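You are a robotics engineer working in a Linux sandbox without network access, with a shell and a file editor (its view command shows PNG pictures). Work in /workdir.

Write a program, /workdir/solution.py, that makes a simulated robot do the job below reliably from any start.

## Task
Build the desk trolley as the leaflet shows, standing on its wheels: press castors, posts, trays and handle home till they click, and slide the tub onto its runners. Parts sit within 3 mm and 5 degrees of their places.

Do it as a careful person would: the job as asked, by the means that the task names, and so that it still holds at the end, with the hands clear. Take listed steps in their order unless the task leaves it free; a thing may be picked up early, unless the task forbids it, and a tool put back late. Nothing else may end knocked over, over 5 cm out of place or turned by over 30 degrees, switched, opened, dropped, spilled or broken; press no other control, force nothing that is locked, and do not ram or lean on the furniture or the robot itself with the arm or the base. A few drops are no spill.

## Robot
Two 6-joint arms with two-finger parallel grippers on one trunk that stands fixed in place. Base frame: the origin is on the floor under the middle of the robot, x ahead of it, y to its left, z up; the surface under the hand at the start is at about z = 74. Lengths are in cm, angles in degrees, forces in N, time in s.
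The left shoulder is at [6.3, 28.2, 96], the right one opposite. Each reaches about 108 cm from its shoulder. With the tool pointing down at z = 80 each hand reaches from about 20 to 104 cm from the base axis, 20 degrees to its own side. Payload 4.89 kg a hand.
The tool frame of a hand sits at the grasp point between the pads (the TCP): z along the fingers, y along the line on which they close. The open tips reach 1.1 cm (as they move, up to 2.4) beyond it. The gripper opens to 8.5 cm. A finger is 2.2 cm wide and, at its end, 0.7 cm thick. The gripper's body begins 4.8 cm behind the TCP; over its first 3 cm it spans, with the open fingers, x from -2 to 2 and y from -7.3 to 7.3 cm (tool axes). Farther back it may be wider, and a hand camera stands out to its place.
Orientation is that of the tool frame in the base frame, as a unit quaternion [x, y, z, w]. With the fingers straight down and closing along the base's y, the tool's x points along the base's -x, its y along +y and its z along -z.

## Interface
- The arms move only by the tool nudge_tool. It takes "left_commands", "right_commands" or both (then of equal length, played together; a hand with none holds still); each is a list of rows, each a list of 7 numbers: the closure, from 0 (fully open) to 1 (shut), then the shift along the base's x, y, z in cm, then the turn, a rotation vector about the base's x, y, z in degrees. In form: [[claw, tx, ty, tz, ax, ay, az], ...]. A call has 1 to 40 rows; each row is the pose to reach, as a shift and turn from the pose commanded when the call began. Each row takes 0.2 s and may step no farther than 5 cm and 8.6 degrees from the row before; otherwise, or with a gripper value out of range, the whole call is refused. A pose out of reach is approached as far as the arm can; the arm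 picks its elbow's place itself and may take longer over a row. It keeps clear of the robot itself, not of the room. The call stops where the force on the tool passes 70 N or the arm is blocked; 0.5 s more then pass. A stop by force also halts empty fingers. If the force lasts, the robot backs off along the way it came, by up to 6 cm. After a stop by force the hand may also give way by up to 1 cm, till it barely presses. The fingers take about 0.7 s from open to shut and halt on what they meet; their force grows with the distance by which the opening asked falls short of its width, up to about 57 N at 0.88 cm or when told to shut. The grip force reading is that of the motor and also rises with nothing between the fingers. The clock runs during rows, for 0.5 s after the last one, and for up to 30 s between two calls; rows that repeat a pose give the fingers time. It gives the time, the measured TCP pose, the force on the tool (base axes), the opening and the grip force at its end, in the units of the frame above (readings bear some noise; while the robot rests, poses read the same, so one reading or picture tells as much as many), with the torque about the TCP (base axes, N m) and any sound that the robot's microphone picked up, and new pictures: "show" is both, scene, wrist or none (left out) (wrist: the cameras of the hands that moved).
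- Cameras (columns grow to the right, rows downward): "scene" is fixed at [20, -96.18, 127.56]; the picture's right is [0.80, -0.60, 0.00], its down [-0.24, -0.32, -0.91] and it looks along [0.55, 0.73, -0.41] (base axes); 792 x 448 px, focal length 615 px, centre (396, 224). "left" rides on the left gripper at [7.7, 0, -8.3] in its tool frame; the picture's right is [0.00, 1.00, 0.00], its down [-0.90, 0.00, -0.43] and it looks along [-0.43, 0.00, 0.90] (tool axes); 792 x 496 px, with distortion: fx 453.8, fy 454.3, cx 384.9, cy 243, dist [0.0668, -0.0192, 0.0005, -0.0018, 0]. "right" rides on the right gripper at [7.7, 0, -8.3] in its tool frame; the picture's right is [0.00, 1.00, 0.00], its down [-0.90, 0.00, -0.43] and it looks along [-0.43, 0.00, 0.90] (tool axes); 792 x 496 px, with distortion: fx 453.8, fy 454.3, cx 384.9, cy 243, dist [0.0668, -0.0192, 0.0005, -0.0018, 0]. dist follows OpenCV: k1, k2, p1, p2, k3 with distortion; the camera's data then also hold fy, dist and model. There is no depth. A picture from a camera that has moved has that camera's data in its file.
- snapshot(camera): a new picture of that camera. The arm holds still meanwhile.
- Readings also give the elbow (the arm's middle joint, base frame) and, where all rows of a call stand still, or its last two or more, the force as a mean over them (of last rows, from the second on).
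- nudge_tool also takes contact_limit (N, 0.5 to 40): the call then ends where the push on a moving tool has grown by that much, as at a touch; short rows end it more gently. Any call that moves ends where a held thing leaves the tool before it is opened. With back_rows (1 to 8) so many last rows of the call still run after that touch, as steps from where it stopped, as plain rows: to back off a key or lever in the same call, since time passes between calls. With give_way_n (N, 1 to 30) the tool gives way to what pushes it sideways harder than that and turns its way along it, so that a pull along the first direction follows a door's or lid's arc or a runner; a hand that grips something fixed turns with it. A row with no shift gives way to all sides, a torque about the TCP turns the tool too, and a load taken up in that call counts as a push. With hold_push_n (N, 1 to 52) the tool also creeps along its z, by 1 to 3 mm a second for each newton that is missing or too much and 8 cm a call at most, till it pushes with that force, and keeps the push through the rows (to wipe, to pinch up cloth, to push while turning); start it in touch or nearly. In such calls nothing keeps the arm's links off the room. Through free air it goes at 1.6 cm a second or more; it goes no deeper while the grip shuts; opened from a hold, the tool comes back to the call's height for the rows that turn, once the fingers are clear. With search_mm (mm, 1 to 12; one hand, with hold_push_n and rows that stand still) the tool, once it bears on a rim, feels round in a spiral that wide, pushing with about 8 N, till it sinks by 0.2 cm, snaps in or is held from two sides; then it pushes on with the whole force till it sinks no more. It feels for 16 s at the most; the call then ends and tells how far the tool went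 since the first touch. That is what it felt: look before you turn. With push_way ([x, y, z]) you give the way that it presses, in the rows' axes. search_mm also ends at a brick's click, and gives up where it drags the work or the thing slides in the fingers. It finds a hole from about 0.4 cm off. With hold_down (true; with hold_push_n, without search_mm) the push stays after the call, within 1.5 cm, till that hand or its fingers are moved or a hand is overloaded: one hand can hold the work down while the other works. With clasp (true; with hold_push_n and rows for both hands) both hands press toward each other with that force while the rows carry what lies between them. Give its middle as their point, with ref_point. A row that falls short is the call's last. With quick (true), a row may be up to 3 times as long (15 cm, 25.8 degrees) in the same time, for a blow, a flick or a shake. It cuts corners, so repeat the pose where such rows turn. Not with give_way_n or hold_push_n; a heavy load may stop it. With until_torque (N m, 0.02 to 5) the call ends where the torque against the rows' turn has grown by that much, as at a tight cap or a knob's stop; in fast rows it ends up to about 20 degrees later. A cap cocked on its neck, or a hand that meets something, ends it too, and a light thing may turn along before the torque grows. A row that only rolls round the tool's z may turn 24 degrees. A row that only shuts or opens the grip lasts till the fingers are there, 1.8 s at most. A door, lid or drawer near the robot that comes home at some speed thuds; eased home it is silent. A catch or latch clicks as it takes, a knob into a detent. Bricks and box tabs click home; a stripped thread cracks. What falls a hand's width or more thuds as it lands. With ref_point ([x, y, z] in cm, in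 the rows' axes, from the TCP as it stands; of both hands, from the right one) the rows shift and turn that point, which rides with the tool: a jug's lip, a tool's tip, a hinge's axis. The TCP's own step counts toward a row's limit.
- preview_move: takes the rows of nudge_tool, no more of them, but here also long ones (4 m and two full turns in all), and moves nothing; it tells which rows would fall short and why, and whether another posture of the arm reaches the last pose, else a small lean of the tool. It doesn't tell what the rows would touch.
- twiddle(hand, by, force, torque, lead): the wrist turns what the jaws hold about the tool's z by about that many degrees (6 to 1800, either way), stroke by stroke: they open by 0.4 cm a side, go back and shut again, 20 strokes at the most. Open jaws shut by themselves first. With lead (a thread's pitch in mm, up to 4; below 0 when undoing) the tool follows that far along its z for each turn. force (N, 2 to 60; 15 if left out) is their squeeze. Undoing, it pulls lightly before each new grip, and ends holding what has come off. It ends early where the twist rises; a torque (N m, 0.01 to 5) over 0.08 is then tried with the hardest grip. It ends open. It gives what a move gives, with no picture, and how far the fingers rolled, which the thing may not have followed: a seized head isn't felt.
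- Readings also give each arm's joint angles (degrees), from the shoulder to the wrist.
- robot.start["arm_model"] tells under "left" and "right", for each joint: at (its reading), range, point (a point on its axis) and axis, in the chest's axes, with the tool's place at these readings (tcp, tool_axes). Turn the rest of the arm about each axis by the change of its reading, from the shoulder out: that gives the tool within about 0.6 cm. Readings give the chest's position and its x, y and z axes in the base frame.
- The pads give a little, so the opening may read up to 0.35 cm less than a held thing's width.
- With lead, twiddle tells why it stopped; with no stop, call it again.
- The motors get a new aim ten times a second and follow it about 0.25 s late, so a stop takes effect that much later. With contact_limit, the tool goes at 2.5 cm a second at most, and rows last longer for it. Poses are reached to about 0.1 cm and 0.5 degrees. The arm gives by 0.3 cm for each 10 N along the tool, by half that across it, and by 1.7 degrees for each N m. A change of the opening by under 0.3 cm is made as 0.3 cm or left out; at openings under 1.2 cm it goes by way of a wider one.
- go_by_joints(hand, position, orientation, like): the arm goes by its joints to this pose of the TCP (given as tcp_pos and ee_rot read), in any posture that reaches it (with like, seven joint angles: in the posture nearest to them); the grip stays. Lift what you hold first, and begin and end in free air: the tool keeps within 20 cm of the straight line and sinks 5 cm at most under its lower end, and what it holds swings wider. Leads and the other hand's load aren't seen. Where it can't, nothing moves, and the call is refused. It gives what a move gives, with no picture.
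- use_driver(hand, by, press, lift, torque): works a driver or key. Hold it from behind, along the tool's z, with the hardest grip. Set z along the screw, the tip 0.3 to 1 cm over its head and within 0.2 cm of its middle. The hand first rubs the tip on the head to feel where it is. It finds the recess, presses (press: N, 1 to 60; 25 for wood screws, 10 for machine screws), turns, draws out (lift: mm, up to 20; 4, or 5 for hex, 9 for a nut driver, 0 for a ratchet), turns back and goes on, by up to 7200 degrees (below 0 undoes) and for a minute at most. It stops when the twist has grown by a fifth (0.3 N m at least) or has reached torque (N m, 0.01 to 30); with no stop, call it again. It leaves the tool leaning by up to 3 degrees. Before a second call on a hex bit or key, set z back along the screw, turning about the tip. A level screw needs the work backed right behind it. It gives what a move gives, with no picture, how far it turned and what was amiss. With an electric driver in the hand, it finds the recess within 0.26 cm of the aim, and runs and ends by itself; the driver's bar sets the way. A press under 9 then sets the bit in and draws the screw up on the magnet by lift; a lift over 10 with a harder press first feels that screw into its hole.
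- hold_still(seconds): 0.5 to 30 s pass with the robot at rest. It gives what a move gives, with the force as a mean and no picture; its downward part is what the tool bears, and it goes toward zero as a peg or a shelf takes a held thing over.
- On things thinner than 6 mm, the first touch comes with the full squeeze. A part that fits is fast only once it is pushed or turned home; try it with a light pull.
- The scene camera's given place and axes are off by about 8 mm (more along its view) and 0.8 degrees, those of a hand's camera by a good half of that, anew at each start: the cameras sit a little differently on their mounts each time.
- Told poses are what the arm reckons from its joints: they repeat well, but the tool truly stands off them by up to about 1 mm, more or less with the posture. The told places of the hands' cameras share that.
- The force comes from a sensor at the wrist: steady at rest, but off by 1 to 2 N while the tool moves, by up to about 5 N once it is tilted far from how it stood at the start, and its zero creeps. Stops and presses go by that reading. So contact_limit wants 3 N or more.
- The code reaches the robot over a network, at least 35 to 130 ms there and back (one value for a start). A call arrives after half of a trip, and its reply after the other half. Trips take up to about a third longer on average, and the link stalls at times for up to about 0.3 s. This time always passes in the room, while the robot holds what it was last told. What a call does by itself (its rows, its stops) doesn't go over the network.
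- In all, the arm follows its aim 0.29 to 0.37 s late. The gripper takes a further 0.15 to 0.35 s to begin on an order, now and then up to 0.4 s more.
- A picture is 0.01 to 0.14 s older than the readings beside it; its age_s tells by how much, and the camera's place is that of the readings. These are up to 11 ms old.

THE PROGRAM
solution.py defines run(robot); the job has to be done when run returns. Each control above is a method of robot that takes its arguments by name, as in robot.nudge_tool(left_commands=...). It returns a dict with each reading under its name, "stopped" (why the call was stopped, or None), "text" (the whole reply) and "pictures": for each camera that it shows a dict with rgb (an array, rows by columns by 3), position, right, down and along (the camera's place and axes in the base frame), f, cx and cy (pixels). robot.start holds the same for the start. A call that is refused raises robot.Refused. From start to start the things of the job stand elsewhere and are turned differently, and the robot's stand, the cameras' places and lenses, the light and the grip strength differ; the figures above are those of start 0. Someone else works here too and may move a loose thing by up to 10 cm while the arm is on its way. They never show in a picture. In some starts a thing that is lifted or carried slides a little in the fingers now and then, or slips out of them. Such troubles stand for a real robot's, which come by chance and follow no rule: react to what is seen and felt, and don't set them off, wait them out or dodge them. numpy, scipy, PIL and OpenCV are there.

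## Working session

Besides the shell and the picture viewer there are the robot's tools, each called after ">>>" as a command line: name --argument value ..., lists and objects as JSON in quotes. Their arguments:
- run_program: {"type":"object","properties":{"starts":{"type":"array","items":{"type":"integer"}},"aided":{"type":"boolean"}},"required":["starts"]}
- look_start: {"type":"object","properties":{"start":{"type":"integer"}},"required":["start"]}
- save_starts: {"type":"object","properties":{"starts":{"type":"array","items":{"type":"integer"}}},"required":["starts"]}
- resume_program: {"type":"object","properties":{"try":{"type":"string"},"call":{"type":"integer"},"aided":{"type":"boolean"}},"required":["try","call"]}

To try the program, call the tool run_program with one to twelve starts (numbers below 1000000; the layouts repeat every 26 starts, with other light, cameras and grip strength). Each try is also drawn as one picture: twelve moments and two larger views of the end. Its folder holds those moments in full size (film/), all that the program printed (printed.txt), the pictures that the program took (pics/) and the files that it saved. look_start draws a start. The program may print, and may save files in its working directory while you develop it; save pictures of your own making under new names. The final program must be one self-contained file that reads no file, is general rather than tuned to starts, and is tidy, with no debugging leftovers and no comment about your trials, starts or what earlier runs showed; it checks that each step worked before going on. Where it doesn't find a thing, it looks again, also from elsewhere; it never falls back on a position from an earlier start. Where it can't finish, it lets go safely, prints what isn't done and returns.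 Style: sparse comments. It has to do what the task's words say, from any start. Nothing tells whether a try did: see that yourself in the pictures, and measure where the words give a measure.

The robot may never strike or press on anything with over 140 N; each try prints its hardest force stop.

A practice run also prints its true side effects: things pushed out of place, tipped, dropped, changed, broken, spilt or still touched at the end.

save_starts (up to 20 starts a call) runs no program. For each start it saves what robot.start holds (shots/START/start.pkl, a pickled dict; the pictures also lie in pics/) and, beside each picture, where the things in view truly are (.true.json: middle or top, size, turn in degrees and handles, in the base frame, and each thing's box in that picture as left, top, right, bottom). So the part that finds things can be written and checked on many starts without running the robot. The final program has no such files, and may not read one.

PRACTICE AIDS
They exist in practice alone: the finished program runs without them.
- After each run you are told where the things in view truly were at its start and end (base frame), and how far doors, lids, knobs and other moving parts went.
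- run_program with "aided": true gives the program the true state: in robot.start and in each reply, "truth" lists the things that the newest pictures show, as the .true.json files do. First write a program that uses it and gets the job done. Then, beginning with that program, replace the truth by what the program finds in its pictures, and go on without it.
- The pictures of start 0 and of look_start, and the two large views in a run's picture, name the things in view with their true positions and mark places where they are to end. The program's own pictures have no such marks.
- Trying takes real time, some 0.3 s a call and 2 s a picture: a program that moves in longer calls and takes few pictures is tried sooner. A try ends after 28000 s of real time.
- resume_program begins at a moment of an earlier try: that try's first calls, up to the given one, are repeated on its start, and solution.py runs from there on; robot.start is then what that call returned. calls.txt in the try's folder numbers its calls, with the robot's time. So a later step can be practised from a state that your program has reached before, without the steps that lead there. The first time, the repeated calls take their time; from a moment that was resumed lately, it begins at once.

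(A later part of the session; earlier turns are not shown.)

```bash
cd /workdir; sed -n 233,450p src/g_find.py
```

```text
    return []


def find_racked_posts(views, rack, known):
    holes = [apply(rack.T, (x, y, BLOCKS[0][2])) for x in (-7.5, -2.5, 2.5, 7.5) for y in (-2.7, 2.7)]
    posts = [Thing("post", post_shape(), pose(None, hole)) for hole in holes]
    posts = [post for post in posts if presence(views, post, bodies(known)) > 0.6]
    return [post for post in posts if confirm(views, post, UPRIGHT, bodies(known + posts, post))]


def spun(axes, step):
    return np.array([turn(Z, yaw) @ R for yaw in range(0, 360, step) for R in axes])


HALF_HANDLE = np.array([(0, 5.7, -0.7), (0, 5.7, 0.2), *LEG, (2.37, 2.8, 4.71), (2.37, 0.9, 4.71)])
SEARCHES = {
    "handle": (np.vstack([HALF_HANDLE, HALF_HANDLE @ MIRROR]),
               spun([turn(X, roll) @ turn(Y, tilt) for tilt in range(-135, 91, 15) for roll in (-14, 0, 14)], 10)),
    "post": (np.arange(-0.7, 8.3, 0.8)[:, None] * Z, spun([turn(Y, tilt) for tilt in (0, 70, 90, 110)], 10))}
PROPPED = spun([np.eye(3)] + [turn(R @ X, tilt) for tilt in (12, 25, 40, 58) for R in spun([np.eye(3)], 45)], 10)


def fit_loose(views, thing, xy, known):
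    """The pose of a part that lies near xy, on the table or on something low."""
    points, rotations = SEARCHES.get(thing.name, (thing.core[::3], PROPPED))
    poses = search(views, thing, points, xy, 3.6, rotations, (0, 0.9, 1.7, 2.6), 5, known)
    return best_fit(views, thing, poses, LOOSE, bodies(known), 4)


def fit_fallen(views, thing, known):
    """A tray or the tub that may have dropped, and come to lie with one side up on something."""
    poses = [shifted(thing.T, -drop * Z) for drop in (0, 1.5, 3)] + [fit_loose(views, thing, thing.middle[:2], known).T]
    fit = best_fit(views, thing, poses, LOOSE, bodies(known), 4)
    for _ in range(2):
        fit = max((refit(views, fit.at(fit.T @ flat(0, 0, 0, yaw)), bodies(known), CLOSE) for yaw in LARGE[thing.name]),
                  key=SCORE)
    return fit


def fit_tumbled(views, base, xy, known):
    """The base, which may have come to lie at any tilt. Its dark wheels tell which face is which."""
    body = base.core[base.core[:, 2] > 0][::2]
    tilts = [[turn(turn(Z, way) @ X, tilt) for way in (0, 45, 90, 135)] for tilt in range(10, 171, 16)]
    poses = [T for axes in tilts for T in search(views, base, body, xy, 9, spun(axes, 10), (0,), 2, known, 0.45)]
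    fit = best_fit(views, base, poses, LOOSE, bodies(known), 4)
    over = swung(fit.T, turn(fit.T[:3, 0], 180), apply(fit.T, RIM / 2 * Z))
    wheels = np.vstack([CORNERS + way - 3.4 * Z for way in (X, Y, Z, -X, -Y, -Z)])
    merit = lambda fit: fit.evidence + 200 * solidity(views, apply(fit.T, wheels), (BLACK,)).mean()
    return max((best_fit(views, base, [T], LOOSE, bodies(known), 4) for T in (fit.T, over)), key=merit)


def cream_spots(views, known, free):
    solid = free * np.maximum.reduce([solidity(views, level(z), (CREAM,), (), known) for z in (0.9, 2.2, 3.6, 6.3)])
    return peaks(cv2.filter2D((solid > 0.4) * solid, -1, disc(6)), 0.015, 8, 3)


def find_slender(views, thing, known, free):
    """The handle, or a post that lies about."""
    fits = []
    for xy in cream_spots(views, known, free):
        fits.append(fit_loose(views, thing, xy, known))
        if fits[-1].score > 0.55:
            break
    return max(fits, key=lambda fit: fit.score, default=None)


def twin_edges(views, floor, size, others):
    """Poses over a floor that have an edge on both sides of their x axis, a post's width apart; the clearest first."""
    grid, near = (np.moveaxis(np.mgrid[-x:x + 0.01:0.1, -y:y + 0.01:0.1], 0, -1) for x, y in (size, (4.5, 4.5)))
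    found = []
    for height in (1.0, 2.0, 3.0):
        P = apply(floor, np.dstack([grid, np.full(grid.shape[:2], height)])).reshape(-1, 3)
        seen = np.reshape([view.sees(P, others) for view in views], (-1, *grid.shape[:2]))
        light = np.log([sample(view.image(None), view.project(P)).mean(1) + 4 for view in views]).reshape(seen.shape)
        slopes = np.stack(np.gradient(light, axis=(1, 2)), -1)
        for yaw in range(0, 180, 4):
            axes = turn(Z, yaw)[:2, :2]
            edge = (np.minimum(np.abs(slopes @ axes[:, 1]) / 0.05, 1) * seen).sum(0) / (seen.sum(0) + 0.7)
            along, aside = np.moveaxis(near @ axes, 2, 0)
            lines = [(np.abs(along) < 4.2) & (np.abs(aside - by) < 0.12) for by in (-1.06, 0, 1.06)]
            left, middle, right = (cv2.filter2D(edge, -1, line / line.sum(), borderType=cv2.BORDER_CONSTANT)
                                   for line in lines)
            merit = np.sqrt(np.abs(left * right)) - 0.7 * middle
            found.append((merit.max(), floor @ flat(*grid.reshape(-1, 2)[merit.argmax()], height, yaw)))
    return distinct([T for _, T in sorted(found, key=lambda pair: -pair[0])], 3, 1.5, 15)


def find_inside(views, post, tray, known):
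    """A post that lies in a tray or the tub, whose colour it shares."""
    floor = flat(*tray.T[:2, 3], tray.T[2, 3] + FLOOR * (tray.T[2, 2] > 0), heading(tray.T[:3, 0]))
    others, size = bodies(known), tray.bounds[1][:2] - 1.2
    views = best_views(views, Thing("floor", Shape().box((*-size, 1), (*size, 2)), floor), 4, others)
    fit = Fit(post.shape, floor, LOOSE, pivot=np.mean(post.bounds, 0))
    fits = [refit(views, fit.at(T @ flat(0, 0, 0, end) @ pose(turn(Y, 90), -fit.pivot[2] * X)), others, CLOSE)
            for T in (twin_edges(views, floor, size, others) if views else ()) for end in (0, 180)]
    clear = lambda fit: min(thing.distance(apply(fit.T, post.core)).min() for thing in known) > 0.4
    return max((fit for fit in fits if fit.score > 0.7 and clear(fit)), key=SCORE, default=None)


def find_in_socket(views, post, seat, known):
    """A post that stands or leans in a socket that should be empty."""
    if min(thing.distance(apply(seat, [4 * Z]))[0] for thing in known) > 1:
        fit = best_fit(views, post, [seat] + [seat @ pose(R) for R in spun([turn(Y, 18)], 45)], LOOSE, bodies(known), 4)
        post.T = fit.T
        return fit if presence(views, post, bodies(known)) > 0.85 else None


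DARK, LIGHT, STEEL = range(3)
AGREEMENT = np.array([[-0.5, -1.0, -0.7, -1.0, 1.0, -0.3, 0.0],
                      [0.3, -0.7, 0.5, 0.0, -1.0, 1.0, 0.0],
                      [0.7, -0.6, 0.4, 0.0, -1.0, 1.0, 0.0]], np.float32)


def castor_skin():
    """Points on a castor, with their normals (none on the stem), colours and weights."""
    rows = [(z * Z, 0 * Z, STEEL, 2.0) for z in (-0.9, -0.6, -0.3, 0.15)]
    rows += [(z * Z, 0 * Z, DARK, 2.0) for z in (0.6, 0.9)]
    for side, k in itertools.product((Y, -Y), range(12)):
        out = turn(Y, 30 * k) @ X
        rows += [(AXLE + 1.33 * side + 1.19 * out, side, LIGHT, 1.5), (AXLE + side + 1.45 * out, out, DARK, 1.0)]
    return [np.array(column) for column in zip(*rows)]


SKIN = castor_skin()
CASTOR_RESTS = spun([turn(Y, tilt) for tilt in (52.3, 0, -85)] + [turn(X, tilt) for tilt in (-90, -66, 66, 90)], 10)


def castor_at(R, centre):
    return pose(R, centre - R @ AXLE)


def castor_likeness(views, rotations, centres, others):
    """For each rotation at each wheel centre: how well a castor's dark and light parts agree with the views."""
    points, normals, kinds, weights = SKIN
    out, N = (k @ rotations.transpose(0, 2, 1) for k in (points - AXLE, normals))
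    middle = centres.mean(0, keepdims=True)
    total, count = np.zeros((len(rotations), len(centres))), np.full(len(centres), 0.5)
    for view in views:
        toward = unit(view.eye - middle[0])
        clear = (out @ toward > 0) | (np.linalg.norm(np.cross(out, toward), axis=2) > 1.8)
        facing = (weights * np.where(normals.any(1), np.clip(1.3 * N @ toward - 0.2, 0, 1), clear)).astype(np.float32)
        seen = np.nonzero(view.sees(centres + 1.5 * toward, others))[0]
        worth = np.pad(AGREEMENT[:, view.shown()], ((0, 0), (200, 200), (200, 200)))
        pixels = lambda uv: np.rint(uv).astype(int) @ (1, worth.shape[2])
        offsets = pixels((view.project(middle + out.reshape(-1, 3)) - view.project(middle)).clip(-199, 199))
        at = pixels(view.project(centres[seen]).clip(0, view.size - 1) + 200)
        for k, (offset, weight) in enumerate(zip(offsets.reshape(facing.shape) + kinds * worth[0].size, facing)):
            total[k, seen] += weight[weight > 0] @ worth.ravel()[offset[weight > 0, None] + at]
        count[seen] += 1
    heights = np.array([R[2] @ AXLE - lowest(castor_shape(), R) for R in rotations])
    return total / count / 25 - 3 * np.maximum(TABLE + heights[:, None] - 0.2 - centres[:, 2], 0)


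def sharing_wheel(T):
    """The ways in which a castor can rest with its wheel just so."""
    rivals = [castor_at(align(R[:, 1], np.sign(along) * T[:3, 1]) @ R, apply(T, AXLE))
              for R, along in zip(CASTOR_RESTS, CASTOR_RESTS[:, :, 1] @ T[:3, 1]) if abs(along) > 0.985]
    return np.array(distinct([T] + rivals, np.inf, np.inf, 7))


def ground(xy, others):
    """The top of what lies low on the table at xy."""
    column = np.array([(*xy, TABLE + z) for z in np.arange(0, 3.8, 0.2)])
    return max([TABLE] + [P[2] for shape, T in others for P in column[shape.distance(apply(inv(T), column)) < 0]])


def fit_castor(views, xy, free, others, taken):
    """The castor that lies or stands near xy, clear of those taken."""
    high = max(TABLE + 2.5, ground(xy, others) + 2)
    castor = Thing("castor", castor_shape(), castor_at(np.eye(3), np.array([*xy, high])), (BLACK, GREY))
    views = best_views(views, castor, 5, others)
    steps = np.arange(-1.75, 1.8, 0.25)
    centres = np.array(list(itertools.product(steps, steps, np.arange(1.35, 4.4, 0.3)))) + (*xy, TABLE)
    hits = sum(share(views, centres + 0.7 * way, castor.colours)[0] for way in (X, Y, Z, -X, -Y, -Z))
    hits *= free[tuple(cells(centres).T)]
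    for other in taken:
        hits[other.distance(centres) < 0.9] = 0
    if not hits.any():
        return None
    centres = centres[np.argsort(-hits)[:min(800, (hits >= 0.7 * hits.max()).sum())]]
    scores = castor_likeness(views, CASTOR_RESTS, centres, others)
    best = np.argsort(-scores.max(1))[:80]
    chosen = distinct([castor_at(CASTOR_RESTS[k], centres[scores[k].argmax()]) for k in best], 5, np.inf, 25)
    fit = castor.fit([0.4, 0.4, 0.2, 6, 6, 8], pivot=AXLE)
    tried = lambda T, plan: adjust(views, [fit.at(T)], plan, others=others)
    likeness = lambda T: castor_likeness(views, T[None, :3, :3], apply(T, [AXLE]), others).item()
    merit = lambda fit: fit.evidence + 40 * likeness(fit.T) - 12 * (fit.T[2, 0] > 0.9)
    best = max((tried(T, plan) for T in chosen for plan in (COARSE[2:], CLOSE)), key=merit)
    rivals = sharing_wheel(best.T)
    scores = castor_likeness(views, rivals[:, :3, :3], apply(best.T, [AXLE]), others)[:, 0]
    best = max([best] + [tried(T, FINE) for T in rivals[np.argsort(-scores)[:8]]], key=merit)
    twin = best.T @ swung(np.eye(4), turn(AXLE + 0.3 * Z, 180), AXLE)
    return max((refit(views, fit.at(T), others, COARSE[2:]) for T in (best.T, twin)), key=merit)


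def dark_spots(views, known, free, most):
    solid = [solidity(views, level(z), (BLACK,), (GREY,), known) for z in (1.6, 3.3, 4.3)]
    return peaks(free * np.maximum.reduce([cv2.filter2D(k, -1, disc(1.3)) for k in solid]), 0.2, 2.2, most)


def find_castors(views, known, free, most):
    taken = [thing for thing in known if thing.name in ("castor", "wheel")]
    found, doubtful = [], []
    clear = lambda xy, gap: all(math.dist(xy[:2], other.middle[:2]) > gap for other in found)
    for xy in dark_spots(views, known, free, most + 4):
        if len(found) < most and clear(xy, 1.8):
            fit = fit_castor(views, xy, free, bodies(known + found), taken + found)
            if fit and fit.score > TRUSTED:
                (found if fit.score > 0.6 else doubtful).append(Thing("castor", castor_shape(), fit.T, fit.colours))
    for castor in doubtful:
        if len(found) < most and clear(castor.middle, 2.4):
            found.append(castor)
    return found
```

```bash
cd /workdir && ls && cat dev/b.sh && wc -l src/* && diff -r src tmp/src_101 && echo same && ls runs | tail -5
```

```text
dev
pics
runs
shots
solution.py
src
start0
tmp
#!/bin/bash
# dev build: all of src plus the given extra files
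cd /workdir; python3 - "$@" <<'PY'
import sys,glob
parts=[open(f).read().strip('\n') for f in sorted(glob.glob('src/[a-z]_*.py'))+sys.argv[1:]]
open('solution.py','w').write('\n\n\n'.join(parts)+'\n')
PY
python3 -m py_compile solution.py && rm -rf __pycache__
   120 src/a_geom.py
   148 src/b_shape.py
    91 src/c_kin.py
   310 src/d_vision.py
   157 src/e_parts.py
   302 src/f_robot.py
   445 src/g_find.py
   291 src/h_look.py
   375 src/i_grasp.py
   720 src/j_job.py
  2959 total
same
099_start463
099_start464
099_start465
100_start461
101_start454
```

```bash
cd /workdir && dev/b.sh && wc -l solution.py && grep -nE 'open\(|pickle|truth|\.json|savez|imwrite' solution.py | head; cp solution.py tmp/final_102.py
```

```text
2973 solution.py
```

>>> run_program --starts '[466,467,468,469,470,471,472,473,474,475,476,477]'

```text
start 466: the program ran to its end; ended at 1554 s after 896 calls; force stops 0; side effects: none; picture: runs/102_start466/film.png
truly, at the start (base frame, cm): desk trolley base middle [76.5, -1.5, 75.3], turned -90.0 degrees; small hanging tub middle [65.2, -46.6, 75.8], turned -174.0 degrees; small castor middle [65.5, -4.9, 74.7], turned -74.0 degrees; small castor middle [59.2, -3.9, 74.7], turned -77.0 degrees; small castor middle [70.9, -31.7, 74.6], turned 98.0 degrees; small castor middle [62.6, -11.1, 74.7], turned 86.0 degrees; short post middle [61.3, 43.1, 79.5], turned -84.0 degrees; short post middle [61.8, 38.2, 79.5], turned -84.0 degrees; short post middle [62.3, 33.2, 79.5], turned -84.0 degrees; short post middle [62.8, 28.2, 79.5], turned -84.0 degrees; desk trolley shelf middle [89.7, 28.2, 75.3], turned 134.0 degrees; desk trolley top middle [85.4, -31.3, 75.8], turned -93.0 degrees; small push handle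 middle [67.6, 19.3, 78.3], turned -87.0 degrees; short post middle [66.7, 43.7, 79.5], turned -84.0 degrees; short post middle [67.2, 38.7, 79.5], turned -84.0 degrees; short post middle [67.7, 33.7, 79.5], turned -84.0 degrees
truly, at the end (base frame, cm): desk trolley base middle [73.4, 1.0, 80.4], turned 88.0 degrees; small hanging tub middle [73.4, 1.0, 97.0], turned -92.0 degrees; small castor middle [78.8, -8.4, 78.2], turned -42.0 degrees; small castor middle [67.4, -8.0, 78.2], turned -136.0 degrees; short post middle [68.0, 10.4, 95.5], turned 110.0 degrees; short post middle [79.4, 10.0, 95.5], turned -30.0 degrees; short post middle [68.0, 10.4, 85.4], turned -99.0 degrees; short post middle [79.4, 10.0, 85.4], turned -56.0 degrees; desk trolley shelf middle [73.4, 1.0, 90.5], turned 88.0 degrees; desk trolley top middle [73.4, 1.0, 100.1], turned -92.0 degrees; small push handle middle [73.0, -9.4, 104.4], turned -92.0 degrees; short post middle [67.4, -8.0, 95.5], turned -175.0 degrees; short post middle [67.4, -8.0, 85.4], turned -99.0 degrees; short post middle [78.8, -8.4, 85.3], turned -86.0 degrees; post block middle [64.6, 35.9, 74.9], turned -84.0 degrees; castor block middle [64.5, -22.0, 74.8], turned -90.0 degrees
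truly, parts that move: small castor hood turns from 0 (shut) to 360 (open) degrees: -0.1 at the start, -129.3 to 117.7 on the way, -10.7 at the end; small castor wheel turns from 0 (shut) to 360 (open) degrees: -20.7 at the start, -20.7 to 123.9 on the way, 123.9 at the end
the fingers missed the tub
The trolley is built.

start 467: the program ran to its end; ended at 1586 s after 905 calls; force stops 0; side effects: none; picture: runs/102_start467/film.png
truly, at the start (base frame, cm): desk trolley base middle [86.5, -16.5, 75.3], turned -90.0 degrees; small hanging tub middle [76.7, -53.6, 75.8], turned 10.0 degrees; small castor middle [71.2, -20.8, 74.7], turned -144.0 degrees; small castor middle [98.4, -11.3, 74.7], turned -15.0 degrees; small castor middle [67.3, -24.7, 74.7], turned 133.0 degrees; small castor middle [96.8, -31.2, 74.7], turned -28.0 degrees; short post middle [76.3, 29.3, 79.5], turned -100.0 degrees; short post middle [75.5, 24.4, 79.5], turned -100.0 degrees; short post middle [74.6, 19.4, 79.5], turned -100.0 degrees; short post middle [73.8, 14.5, 79.5], turned -100.0 degrees; desk trolley shelf middle [98.9, 17.8, 75.3], turned -177.0 degrees; desk trolley top middle [100.5, -53.6, 75.8], turned -50.0 degrees; small push handle middle [72.4, -7.9, 75.7], turned 45.0 degrees; short post middle [81.6, 28.4, 79.5], turned -100.0 degrees; short post middle [80.8, 23.5, 79.5], turned -100.0 degrees; short post middle [80.0, 18.5, 79.5], turned -100.0 degrees
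truly, at the end (base frame, cm): desk trolley base middle [84.5, -16.3, 80.4], turned 90.0 degrees; small hanging tub middle [84.5, -16.1, 97.0], turned -90.0 degrees; small castor middle [78.8, -7.1, 78.2], turned 132.0 degrees; short post middle [78.8, -7.1, 95.5], turned 139.0 degrees; short post middle [78.8, -7.1, 85.4], turned -83.0 degrees; short post middle [78.8, -25.5, 85.4], turned 4.0 degrees; desk trolley shelf middle [84.5, -16.3, 90.5], turned 90.0 degrees; desk trolley top middle [84.5, -16.3, 100.1], turned -90.0 degrees; small push handle middle [84.6, -26.7, 104.4], turned -90.0 degrees; short post middle [90.2, -7.1, 95.5], turned 153.0 degrees; short post middle [78.8, -25.5, 95.5], turned 95.0 degrees; short post middle [90.2, -7.1, 85.4], turned -11.0 degrees; short post middle [90.2, -25.5, 85.4], turned 65.0 degrees; castor block middle [74.5, -37.0, 74.8], turned -90.0 degrees
The trolley is built.

start 468: the program ran to its end; ended at 1496 s after 820 calls; force stops 0; side effects: none; picture: runs/102_start468/film.png
truly, at the start (base frame, cm): desk trolley base middle [81.5, -11.5, 75.3], turned -90.0 degrees; small hanging tub middle [68.2, -46.8, 75.8], turned -91.0 degrees; small castor middle [65.5, -22.8, 74.7], turned -5.0 degrees; small castor middle [68.9, -17.8, 74.7], turned -5.0 degrees; small castor middle [84.4, -33.4, 74.7], turned 143.0 degrees; small castor middle [63.6, -16.3, 74.7], turned -46.0 degrees; short post middle [64.3, 33.3, 79.5], turned -92.0 degrees; short post middle [64.1, 28.3, 79.5], turned -92.0 degrees; short post middle [63.9, 23.3, 79.5], turned -92.0 degrees; short post middle [63.7, 18.3, 79.5], turned -92.0 degrees; desk trolley shelf middle [92.6, 27.0, 75.3], turned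 -26.0 degrees; desk trolley top middle [93.9, -50.8, 75.8], turned 162.0 degrees; small push handle middle [74.6, 7.1, 78.3], turned -94.0 degrees; short post middle [69.7, 33.1, 79.5], turned -92.0 degrees; short post middle [69.5, 28.1, 79.5], turned -92.0 degrees; short post middle [69.3, 23.1, 79.5], turned -92.0 degrees
truly, at the end (base frame, cm): desk trolley base middle [79.2, -11.6, 80.4], turned 91.0 degrees; small hanging tub middle [79.2, -11.6, 97.0], turned -89.0 degrees; small castor middle [73.6, -20.9, 78.2], turned -139.0 degrees; small castor middle [73.4, -2.5, 78.2], turned 137.0 degrees; short post middle [73.4, -2.5, 95.5], turned -61.0 degrees; short post middle [73.6, -20.9, 95.5], turned 152.0 degrees; short post middle [73.4, -2.5, 85.4], turned 29.0 degrees; short post middle [73.6, -20.9, 85.4], turned -47.0 degrees; desk trolley shelf middle [79.2, -11.6, 90.5], turned 91.0 degrees; desk trolley top middle [79.2, -11.6, 100.1], turned -89.0 degrees; small push handle middle [79.4, -22.0, 104.4], turned -89.0 degrees; short post middle [84.8, -2.3, 95.5], turned -29.0 degrees; short post middle [85.0, -20.7, 95.5], turned 137.0 degrees; short post middle [84.8, -2.3, 85.4], turned 178.0 degrees; short post middle [85.0, -20.7, 85.4], turned 88.0 degrees; castor block middle [69.5, -32.0, 74.8], turned -90.0 degrees
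The trolley is built.

start 469: the program ran to its end; ended at 1617 s after 878 calls; force stops 0; side effects: none; picture: runs/102_start469/film.png
truly, at the start (base frame, cm): desk trolley base middle [86.5, -11.5, 75.3], turned -90.0 degrees; small hanging tub middle [78.9, -60.9, 75.8], turned 1.0 degrees; small castor middle [74.2, -17.1, 74.7], turned -139.0 degrees; small castor middle [84.2, -47.3, 74.7], turned 51.0 degrees; small castor middle [70.7, -10.1, 74.7], turned 41.0 degrees; short post middle [72.2, 31.8, 79.5], turned -80.0 degrees; short post middle [73.0, 26.9, 79.5], turned -80.0 degrees; short post middle [73.9, 22.0, 79.5], turned -80.0 degrees; short post middle [74.7, 17.0, 79.5], turned -80.0 degrees; desk trolley shelf middle [95.5, 31.6, 75.3], turned -105.0 degrees; desk trolley top middle [97.8, -44.2, 75.8], turned -81.0 degrees; small push handle middle [99.2, -0.3, 75.7], turned 176.0 degrees; short post middle [77.5, 32.7, 79.5], turned -80.0 degrees; short post middle [78.3, 27.8, 79.5], turned -80.0 degrees; short post middle [79.2, 22.9, 79.5], turned -80.0 degrees; short post middle [80.0, 18.0, 79.5], turned -80.0 degrees
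truly, at the end (base frame, cm): desk trolley base middle [83.9, -9.9, 80.4], turned 90.0 degrees; small hanging tub middle [83.9, -10.0, 97.0], turned 91.0 degrees; small castor middle [78.1, -0.8, 78.2], turned 136.0 degrees; short post middle [78.1, -0.8, 95.5], turned -171.0 degrees; short post middle [89.6, -19.1, 95.5], turned -170.0 degrees; short post middle [78.1, -0.8, 85.4], turned -33.0 degrees; short post middle [78.2, -19.2, 85.4], turned 145.0 degrees; desk trolley shelf middle [83.9, -9.9, 90.5], turned -90.0 degrees; desk trolley top middle [83.9, -9.9, 100.1], turned -90.0 degrees; small push handle middle [83.9, -20.4, 104.4], turned -90.0 degrees; short post middle [78.2, -19.2, 95.5], turned 129.0 degrees; short post middle [89.6, -19.1, 85.4], turned 161.0 degrees; castor block middle [74.5, -32.0, 74.8], turned -90.0 degrees
truly, parts that move: small castor wheel turns from 0 (shut) to 360 (open) degrees: -1 at the start, -1 to 72.4 on the way, 50.2 at the end; small castor hood turns from 0 (shut) to 360 (open) degrees: 12.8 at the start, -134.2 to 106.4 on the way, -34.6 at the end; small castor hood turns from 0 (shut) to 360 (open) degrees: 104.9 at the start, 104.9 to 104.9 on the way, 104.9 at the end; small castor hood turns from 0 (shut) to 360 (open) degrees: 0.3 at the start, 0.3 to 0.3 on the way, 0.3 at the end; small castor hood turns from 0 (shut) to 360 (open) degrees: 100.6 at the start, 99.7 to 100.6 on the way, 99.7 at the end; small castor hood turns from 0 (shut) to 360 (open) degrees: -6 at the start, -6 to -6 on the way, -6 at the end; small castor hood turns from 0 (shut) to 360 (open) degrees: -7 at the start, -11.3 to -7 on the way, -11.3 at the end; small castor hood turns from 0 (shut) to 360 (open) degrees: 94.9 at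 the start, 93.4 to 94.9 on the way, 93.4 at the end
the fingers didn't get to the castor
The trolley is built.

start 470: the program ran to its end; ended at 4188 s after 2268 calls; force stops 0; side effects: none; picture: runs/102_start470/film.png
truly, at the start (base frame, cm): desk trolley base middle [86.5, -21.5, 75.3], turned -90.0 degrees; small hanging tub middle [73.9, -60.9, 75.8], turned 111.0 degrees; small castor middle [85.5, -45.8, 74.7], turned 86.0 degrees; small castor middle [72.9, -15.9, 74.7], turned -122.0 degrees; small castor middle [68.6, -31.7, 74.7], turned 49.0 degrees; short post middle [70.9, 20.6, 79.5], turned -95.0 degrees; short post middle [70.4, 15.6, 79.5], turned -95.0 degrees; short post middle [70.0, 10.7, 79.5], turned -95.0 degrees; short post middle [69.5, 5.7, 79.5], turned -95.0 degrees; desk trolley shelf middle [93.0, 21.5, 75.3], turned -101.0 degrees; desk trolley top middle [95.1, -52.9, 75.8], turned 90.0 degrees; small push handle middle [79.9, -4.2, 76.0], turned 110.0 degrees; short post middle [76.2, 20.1, 79.5], turned -95.0 degrees; short post middle [75.8, 15.2, 79.5], turned -95.0 degrees; short post middle [75.4, 10.2, 79.5], turned -95.0 degrees; short post middle [74.9, 5.2, 79.5], turned -95.0 degrees
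truly, at the end (base frame, cm): desk trolley base middle [84.0, -21.0, 80.4], turned 91.0 degrees; small hanging tub middle [83.9, -20.9, 97.0], turned -88.0 degrees; small castor middle [78.0, -11.9, 78.2], turned 141.0 degrees; short post middle [78.0, -11.9, 95.5], turned -33.0 degrees; short post middle [78.5, -30.3, 95.5], turned -155.0 degrees; short post middle [78.0, -11.9, 85.4], turned 84.0 degrees; short post middle [78.5, -30.3, 85.4], turned 56.0 degrees; desk trolley shelf middle [84.0, -21.0, 90.5], turned -89.0 degrees; desk trolley top middle [84.0, -21.0, 100.1], turned -89.0 degrees; small push handle middle [84.2, -31.4, 104.4], turned -89.0 degrees; short post middle [89.9, -30.0, 95.5], turned 95.0 degrees; short post middle [89.4, -11.7, 85.4], turned 88.0 degrees; short post middle [89.9, -30.1, 85.4], turned -140.0 degrees; castor block middle [74.5, -42.0, 74.8], turned -90.0 degrees
truly, parts that move: small castor hood turns from 0 (shut) to 360 (open) degrees: 93.4 at the start, -238.2 to 93.4 on the way, -124 at the end
the castor is not where it was
there is no room for the fingers at the castor
there is no room for the fingers at the castor
there is no room for the fingers at the castor
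the top doesn't lie in its seat
the top doesn't lie in its seat
the top doesn't lie in its seat
the top doesn't lie in its seat
the top doesn't lie in its seat
the top doesn't lie in its seat
the trolley can't be held
The trolley is built.

start 471: the program ran to its end; ended at 1595 s after 869 calls; force stops 0; side effects: none; picture: runs/102_start471/film.png
truly, at the start (base frame, cm): desk trolley base middle [81.5, -6.5, 75.3], turned -90.0 degrees; small hanging tub middle [69.8, -50.0, 75.8], turned 84.0 degrees; small castor middle [63.5, -6.1, 74.7], turned 136.0 degrees; small castor middle [78.0, -25.3, 74.8], turned 178.0 degrees; small castor middle [69.2, -17.7, 74.7], turned -13.0 degrees; small castor middle [94.4, -25.0, 74.7], turned -105.0 degrees; short post middle [66.6, 38.8, 79.5], turned -96.0 degrees; short post middle [66.1, 33.8, 79.5], turned -96.0 degrees; short post middle [65.5, 28.9, 79.5], turned -96.0 degrees; short post middle [64.9, 23.9, 79.5], turned -96.0 degrees; desk trolley shelf middle [91.0, 33.7, 75.3], turned -139.0 degrees; desk trolley top middle [92.1, -41.1, 75.8], turned -17.0 degrees; small push handle middle [95.2, 1.0, 75.7], turned 163.0 degrees; short post middle [72.0, 38.2, 79.5], turned -96.0 degrees; short post middle [71.4, 33.2, 79.5], turned -96.0 degrees; short post middle [70.9, 28.3, 79.5], turned -96.0 degrees
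truly, at the end (base frame, cm): desk trolley base middle [79.2, -6.3, 80.4], turned 92.0 degrees; small hanging tub middle [79.2, -6.2, 97.0], turned 92.0 degrees; small castor middle [73.2, 2.7, 78.2], turned 134.0 degrees; small castor middle [73.9, -15.7, 78.2], turned -140.0 degrees; short post middle [73.2, 2.7, 95.5], turned 12.0 degrees; short post middle [85.3, -15.3, 95.5], turned -77.0 degrees; short post middle [73.2, 2.7, 85.4], turned 55.0 degrees; short post middle [73.9, -15.7, 85.4], turned 114.0 degrees; desk trolley shelf middle [79.2, -6.3, 90.5], turned -88.0 degrees; desk trolley top middle [79.2, -6.3, 100.1], turned -88.0 degrees; small push handle middle [79.6, -16.7, 104.4], turned -88.0 degrees; short post middle [73.9, -15.7, 95.5], turned 24.0 degrees; short post middle [84.6, 3.1, 85.4], turned -109.0 degrees; short post middle [85.3, -15.3, 85.4], turned 86.0 degrees; post block middle [68.5, 31.0, 74.9], turned -96.0 degrees; castor block middle [69.5, -27.0, 74.8], turned -90.0 degrees
the top is not where it was
The trolley is built.

start 472: the program ran to its end; ended at 1673 s after 905 calls; force stops 0; side effects: none; picture: runs/102_start472/film.png
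truly, at the start (base frame, cm): desk trolley base middle [76.5, -1.5, 75.3], turned -90.0 degrees; small hanging tub middle [69.4, -39.2, 75.8], turned 93.0 degrees; small castor middle [58.8, 4.9, 74.7], turned -106.0 degrees; small castor middle [76.0, -18.6, 74.7], turned 54.0 degrees; small castor middle [91.6, -7.5, 74.7], turned 40.0 degrees; small castor middle [58.3, -4.7, 74.7], turned 152.0 degrees; short post middle [59.6, 39.0, 79.5], turned -87.0 degrees; short post middle [59.8, 34.0, 79.5], turned -87.0 degrees; short post middle [60.1, 29.0, 79.5], turned -87.0 degrees; short post middle [60.3, 24.0, 79.5], turned -87.0 degrees; desk trolley shelf middle [84.4, 31.8, 75.3], turned 38.0 degrees; desk trolley top middle [86.9, -33.7, 75.8], turned -92.0 degrees; small push handle middle [66.5, 13.5, 78.3], turned -90.0 degrees; short post middle [65.0, 39.2, 79.5], turned -87.0 degrees; short post middle [65.2, 34.2, 79.5], turned -87.0 degrees; short post middle [65.5, 29.2, 79.5], turned -87.0 degrees
truly, at the end (base frame, cm): desk trolley base middle [74.6, -2.5, 80.4], turned 89.0 degrees; small hanging tub middle [74.6, -2.6, 97.0], turned 89.0 degrees; small castor middle [80.1, -11.8, 78.2], turned -45.0 degrees; small castor middle [68.7, -11.6, 78.2], turned -131.0 degrees; short post middle [68.7, -11.6, 85.4], turned 166.0 degrees; desk trolley shelf middle [74.6, -2.5, 90.5], turned 89.0 degrees; desk trolley top middle [74.6, -2.5, 100.1], turned -91.0 degrees; short post middle [68.7, -11.6, 95.5], turned -176.0 degrees; post block middle [62.7, 31.7, 74.9], turned -87.0 degrees; castor block middle [64.5, -22.0, 74.8], turned -90.0 degrees
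the fingers missed the castor
The trolley is built.

start 473: the program ran to its end; ended at 1532 s after 843 calls; force stops 0; side effects: none; picture: runs/102_start473/film.png
truly, at the start (base frame, cm): 
truly, at the end (base frame, cm): desk trolley base middle [79.1, -6.2, 80.4], turned 91.0 degrees; small castor middle [73.3, 2.9, 78.2], turned 141.0 degrees; small castor middle [73.5, -15.5, 78.2], turned -132.0 degrees; short post middle [73.3, 2.9, 95.5], turned 3.0 degrees; short post middle [84.9, -15.3, 95.5], turned 139.0 degrees; short post middle [73.3, 2.9, 85.4], turned -173.0 degrees; short post middle [73.5, -15.5, 85.4], turned -118.0 degrees; desk trolley shelf middle [79.1, -6.2, 90.5], turned 91.0 degrees; desk trolley top middle [79.1, -6.2, 100.1], turned -89.0 degrees; small push handle middle [79.2, -16.6, 104.4], turned -89.0 degrees; short post middle [84.7, 3.1, 85.4], turned -131.0 degrees; post block middle [69.9, 28.4, 74.9], turned -87.0 degrees; castor block middle [69.5, -27.0, 74.8], turned -90.0 degrees
The trolley is built.

start 474: the program ran to its end; ended at 1587 s after 918 calls; force stops 0; side effects: none; picture: runs/102_start474/film.png
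truly, at the start (base frame, cm): desk trolley base middle [86.5, -6.5, 75.3], turned -90.0 degrees; small hanging tub middle [80.6, -48.2, 75.8], turned -99.0 degrees; small castor middle [88.3, -32.4, 74.7], turned 53.0 degrees; small castor middle [67.8, 2.0, 74.7], turned -177.0 degrees; small castor middle [70.3, -39.5, 74.7], turned -81.0 degrees; short post middle [71.2, 33.1, 79.5], turned -85.0 degrees; short post middle [71.6, 28.1, 79.5], turned -85.0 degrees; short post middle [72.0, 23.1, 79.5], turned -85.0 degrees; short post middle [72.4, 18.1, 79.5], turned -85.0 degrees; desk trolley shelf middle [96.4, 29.3, 75.3], turned -27.0 degrees; desk trolley top middle [101.1, -42.4, 75.8], turned -68.0 degrees; small push handle middle [67.0, -8.3, 75.7], turned 176.0 degrees; short post middle [76.6, 33.5, 79.5], turned -85.0 degrees; short post middle [77.0, 28.5, 79.5], turned -85.0 degrees; short post middle [77.4, 23.6, 79.5], turned -85.0 degrees; short post middle [77.8, 18.6, 79.5], turned -85.0 degrees
truly, at the end (base frame, cm): desk trolley base middle [84.3, -8.2, 80.4], turned 91.0 degrees; small hanging tub middle [84.2, -8.2, 97.0], turned -89.0 degrees; small castor middle [78.7, -17.5, 78.2], turned -127.0 degrees; small castor middle [78.4, 0.9, 78.2], turned 139.0 degrees; short post middle [78.4, 0.9, 95.5], turned -69.0 degrees; short post middle [90.1, -17.3, 95.5], turned -97.0 degrees; short post middle [78.4, 0.9, 85.4], turned 82.0 degrees; short post middle [78.7, -17.5, 85.4], turned 77.0 degrees; desk trolley shelf middle [84.3, -8.2, 90.5], turned -89.0 degrees; desk trolley top middle [84.3, -8.2, 100.1], turned -89.0 degrees; small push handle middle [84.5, -18.6, 104.4], turned -89.0 degrees; short post middle [78.7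, -17.5, 95.5], turned 65.0 degrees; short post middle [90.1, -17.3, 85.4], turned 154.0 degrees; castor block middle [74.5, -27.0, 74.8], turned -90.0 degrees
truly, parts that move: small castor wheel turns from 0 (shut) to 360 (open) degrees: -0.4 at the start, -1 to 49.6 on the way, 20.6 at the end; small castor hood turns from 0 (shut) to 360 (open) degrees: 6.6 at the start, -134.1 to 113.9 on the way, 21.7 at the end
The trolley is built.

start 475: the program ran to its end; ended at 1529 s after 847 calls; force stops 0; side effects: none; picture: runs/102_start475/film.png
truly, at the start (base frame, cm): desk trolley base middle [81.5, -6.5, 75.3], turned -90.0 degrees; small hanging tub middle [70.2, -48.2, 75.8], turned 65.0 degrees; small castor middle [66.2, -1.3, 74.7], turned -55.0 degrees; small castor middle [68.6, 4.2, 74.6], turned 99.0 degrees; small castor middle [78.3, -23.8, 74.7], turned 96.0 degrees; small castor middle [92.6, -6.7, 75.3], turned -164.0 degrees; short post middle [63.7, 35.4, 79.5], turned -85.0 degrees; short post middle [64.2, 30.5, 79.5], turned -85.0 degrees; short post middle [64.6, 25.5, 79.5], turned -85.0 degrees; short post middle [65.1, 20.5, 79.5], turned -85.0 degrees; desk trolley shelf middle [99.2, 21.8, 75.3], turned -5.0 degrees; desk trolley top middle [89.0, -39.6, 75.8], turned -86.0 degrees; small push handle middle [82.2, 14.9, 75.9], turned -168.0 degrees; short post middle [69.1, 35.9, 79.5], turned -85.0 degrees; short post middle [69.6, 31.0, 79.5], turned -85.0 degrees; short post middle [70.0, 26.0, 79.5], turned -85.0 degrees
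truly, at the end (base frame, cm): desk trolley base middle [79.1, -6.1, 80.4], turned 91.0 degrees; small hanging tub middle [79.0, -6.0, 97.0], turned -90.0 degrees; small castor middle [73.2, 3.0, 78.2], turned 135.0 degrees; small castor middle [73.5, -15.4, 78.2], turned -106.0 degrees; short post middle [73.2, 3.0, 95.5], turned -31.0 degrees; short post middle [73.5, -15.4, 95.5], turned 36.0 degrees; short post middle [73.2, 3.0, 85.4], turned -82.0 degrees; short post middle [73.5, -15.4, 85.4], turned 96.0 degrees; desk trolley shelf middle [79.1, -6.1, 90.5], turned 91.0 degrees; desk trolley top middle [79.1, -6.1, 100.1], turned -89.0 degrees; small push handle middle [79.3, -16.5, 104.4], turned -89.0 degrees; short post middle [84.6, 3.2, 95.5], turned -82.0 degrees; short post middle [84.9, -15.2, 95.5], turned -22.0 degrees; short post middle [84.6, 3.2, 85.4], turned -100.0 degrees; short post middle [84.9, -15.2, 85.4], turned 8.0 degrees; post block middle [67.1, 28.2, 74.9], turned -85.0 degrees
The trolley is built.

start 476: the program ran to its end; ended at 1573 s after 859 calls; force stops 0; side effects: none; picture: runs/102_start476/film.png
truly, at the start (base frame, cm): desk trolley base middle [86.5, -21.5, 75.3], turned -90.0 degrees; small hanging tub middle [77.9, -65.5, 75.8], turned 176.0 degrees; small castor middle [89.5, -37.1, 74.7], turned -84.0 degrees; small castor middle [67.9, -28.6, 74.7], turned -6.0 degrees; small castor middle [83.2, -34.7, 74.7], turned 160.0 degrees; small castor middle [76.2, -55.3, 74.7], turned -146.0 degrees; short post middle [70.1, 17.5, 79.5], turned -92.0 degrees; short post middle [69.9, 12.5, 79.5], turned -92.0 degrees; short post middle [69.8, 7.5, 79.5], turned -92.0 degrees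; short post middle [69.6, 2.5, 79.5], turned -92.0 degrees; desk trolley shelf middle [97.9, 17.9, 75.3], turned 7.0 degrees; desk trolley top middle [101.6, -54.4, 75.8], turned -14.0 degrees; small push handle middle [78.1, -6.0, 78.3], turned -89.0 degrees; short post middle [75.5, 17.3, 79.5], turned -92.0 degrees; short post middle [75.3, 12.3, 79.5], turned -92.0 degrees; short post middle [75.1, 7.3, 79.5], turned -92.0 degrees
truly, at the end (base frame, cm): desk trolley base middle [84.2, -20.9, 80.4], turned 91.0 degrees; small hanging tub middle [84.3, -21.0, 97.0], turned 91.0 degrees; small castor middle [78.3, -11.8, 78.2], turned 130.0 degrees; short post middle [78.4, -11.8, 95.5], turned -106.0 degrees; short post middle [78.7, -30.2, 95.5], turned 163.0 degrees; short post middle [78.3, -11.8, 85.4], turned 13.0 degrees; short post middle [78.7, -30.2, 85.4], turned 30.0 degrees; desk trolley shelf middle [84.2, -20.9, 90.5], turned -89.0 degrees; desk trolley top middle [84.2, -20.9, 100.1], turned -89.0 degrees; small push handle middle [84.4, -31.3, 104.4], turned -89.0 degrees; short post middle [90.1, -30.0, 95.5], turned 165.0 degrees; short post middle [89.8, -11.6, 85.4], turned 101.0 degrees; short post middle [90.1, -30.0, 85.4], turned 134.0 degrees; castor block middle [74.5, -42.0, 74.8], turned -90.0 degrees
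truly, parts that move: small castor hood turns from 0 (shut) to 360 (open) degrees: 96.8 at the start, -174 to 115.3 on the way, 8.4 at the end
The trolley is built.

start 477: the program ran to its end; ended at 1727 s after 922 calls; force stops 0; side effects: none; picture: runs/102_start477/film.png
truly, at the start (base frame, cm): desk trolley base middle [76.5, -6.5, 75.3], turned -90.0 degrees; small hanging tub middle [65.5, -45.9, 75.8], turned -122.0 degrees; small castor middle [86.1, -22.2, 75.3], turned -124.0 degrees; small castor middle [56.9, -26.7, 74.7], turned 112.0 degrees; small castor middle [65.1, -8.3, 74.7], turned 83.0 degrees; short post middle [60.0, 34.6, 79.5], turned -83.0 degrees; short post middle [60.7, 29.7, 79.5], turned -83.0 degrees; short post middle [61.3, 24.7, 79.5], turned -83.0 degrees; short post middle [62.0, 19.8, 79.5], turned -83.0 degrees; desk trolley shelf middle [82.9, 29.5, 75.3], turned 108.0 degrees; desk trolley top middle [85.5, -36.8, 75.8], turned -106.0 degrees; small push handle middle [61.8, 6.2, 76.0], turned 18.0 degrees; short post middle [65.4, 35.3, 79.5], turned -83.0 degrees; short post middle [66.0, 30.4, 79.5], turned -83.0 degrees; short post middle [66.7, 25.4, 79.5], turned -83.0 degrees; short post middle [67.3, 20.4, 79.5], turned -83.0 degrees
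truly, at the end (base frame, cm): desk trolley base middle [74.6, -7.5, 80.4], turned 90.0 degrees; small hanging tub middle [74.5, -7.5, 97.0], turned -90.0 degrees; small castor middle [68.9, 1.7, 78.2], turned 135.0 degrees; small castor middle [68.8, -16.7, 78.2], turned -178.0 degrees; small castor middle [80.2, -16.7, 78.2], turned -51.0 degrees; short post middle [68.9, 1.7, 95.5], turned 173.0 degrees; short post middle [68.8, -16.7, 95.5], turned -54.0 degrees; short post middle [68.9, 1.7, 85.4], turned 37.0 degrees; short post middle [68.8, -16.7, 85.4], turned -98.0 degrees; desk trolley shelf middle [74.6, -7.5, 90.5], turned 90.0 degrees; desk trolley top middle [74.6, -7.5, 100.1], turned -90.0 degrees; small push handle middle [74.5, -17.9, 104.4], turned -90.0 degrees; short post middle [80.3, 1.7, 95.5], turned 82.0 degrees; short post middle [80.3, 1.7, 85.4], turned 128.0 degrees; short post middle [80.2, -16.7, 85.4], turned -83.0 degrees; post block middle [63.7, 27.6, 74.9], turned -83.0 degrees
truly, parts that move: small castor wheel turns from 0 (shut) to 360 (open) degrees: 2.2 at the start, -1.2 to 98.8 on the way, 98.8 at the end; small castor hood turns from 0 (shut) to 360 (open) degrees: -0.2 at the start, -154.2 to 68.2 on the way, -3.4 at the end
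The trolley is built.
```

```bash
cd /workdir && cmp solution.py tmp/final_102.py && echo unchanged; ls runs | tail -13; cat tmp/ends.py; python3 tmp/ends.py 102 && ls -la tmp/a.png; ls runs/102_start470 runs/102_start470/film; cat runs/102_start470/printed.txt
```

```text
unchanged
101_start454
102_start466
102_start467
102_start468
102_start469
102_start470
102_start471
102_start472
102_start473
102_start474
102_start475
102_start476
102_start477
import sys,glob,cv2,numpy as np
ims=[]
for r in sorted(glob.glob('/workdir/runs/%s_start*'%sys.argv[1])):
    im=cv2.imread(sorted(glob.glob(r+'/film/*.png'))[-1]); im=cv2.resize(im,(528,299)); cv2.putText(im,r[-3:],(4,20),0,0.7,(0,0,255),2); ims.append(im)
while len(ims)%3: ims.append(ims[0]*0)
cv2.imwrite('/workdir/tmp/a.png',np.vstack([np.hstack(ims[i:i+3]) for i in range(0,len(ims),3)]))
-rw-r--r-- 1 agent agent 1818067 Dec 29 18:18 tmp/a.png
runs/102_start470:
calls.txt
film
film.png
pics
printed.txt
solution.py

runs/102_start470/film:
00_0s.png
01_109s.png
02_205s.png
03_423s.png
04_664s.png
05_1125s.png
06_1384s.png
07_1889s.png
08_2324s.png
09_3175s.png
10_3708s.png
11_4188s.png
the castor is not where it was
there is no room for the fingers at the castor
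there is no room for the fingers at the castor
there is no room for the fingers at the castor
the top doesn't lie in its seat
the top doesn't lie in its seat
the top doesn't lie in its seat
the top doesn't lie in its seat
the top doesn't lie in its seat
the top doesn't lie in its seat
the trolley can't be held
The trolley is built.
```

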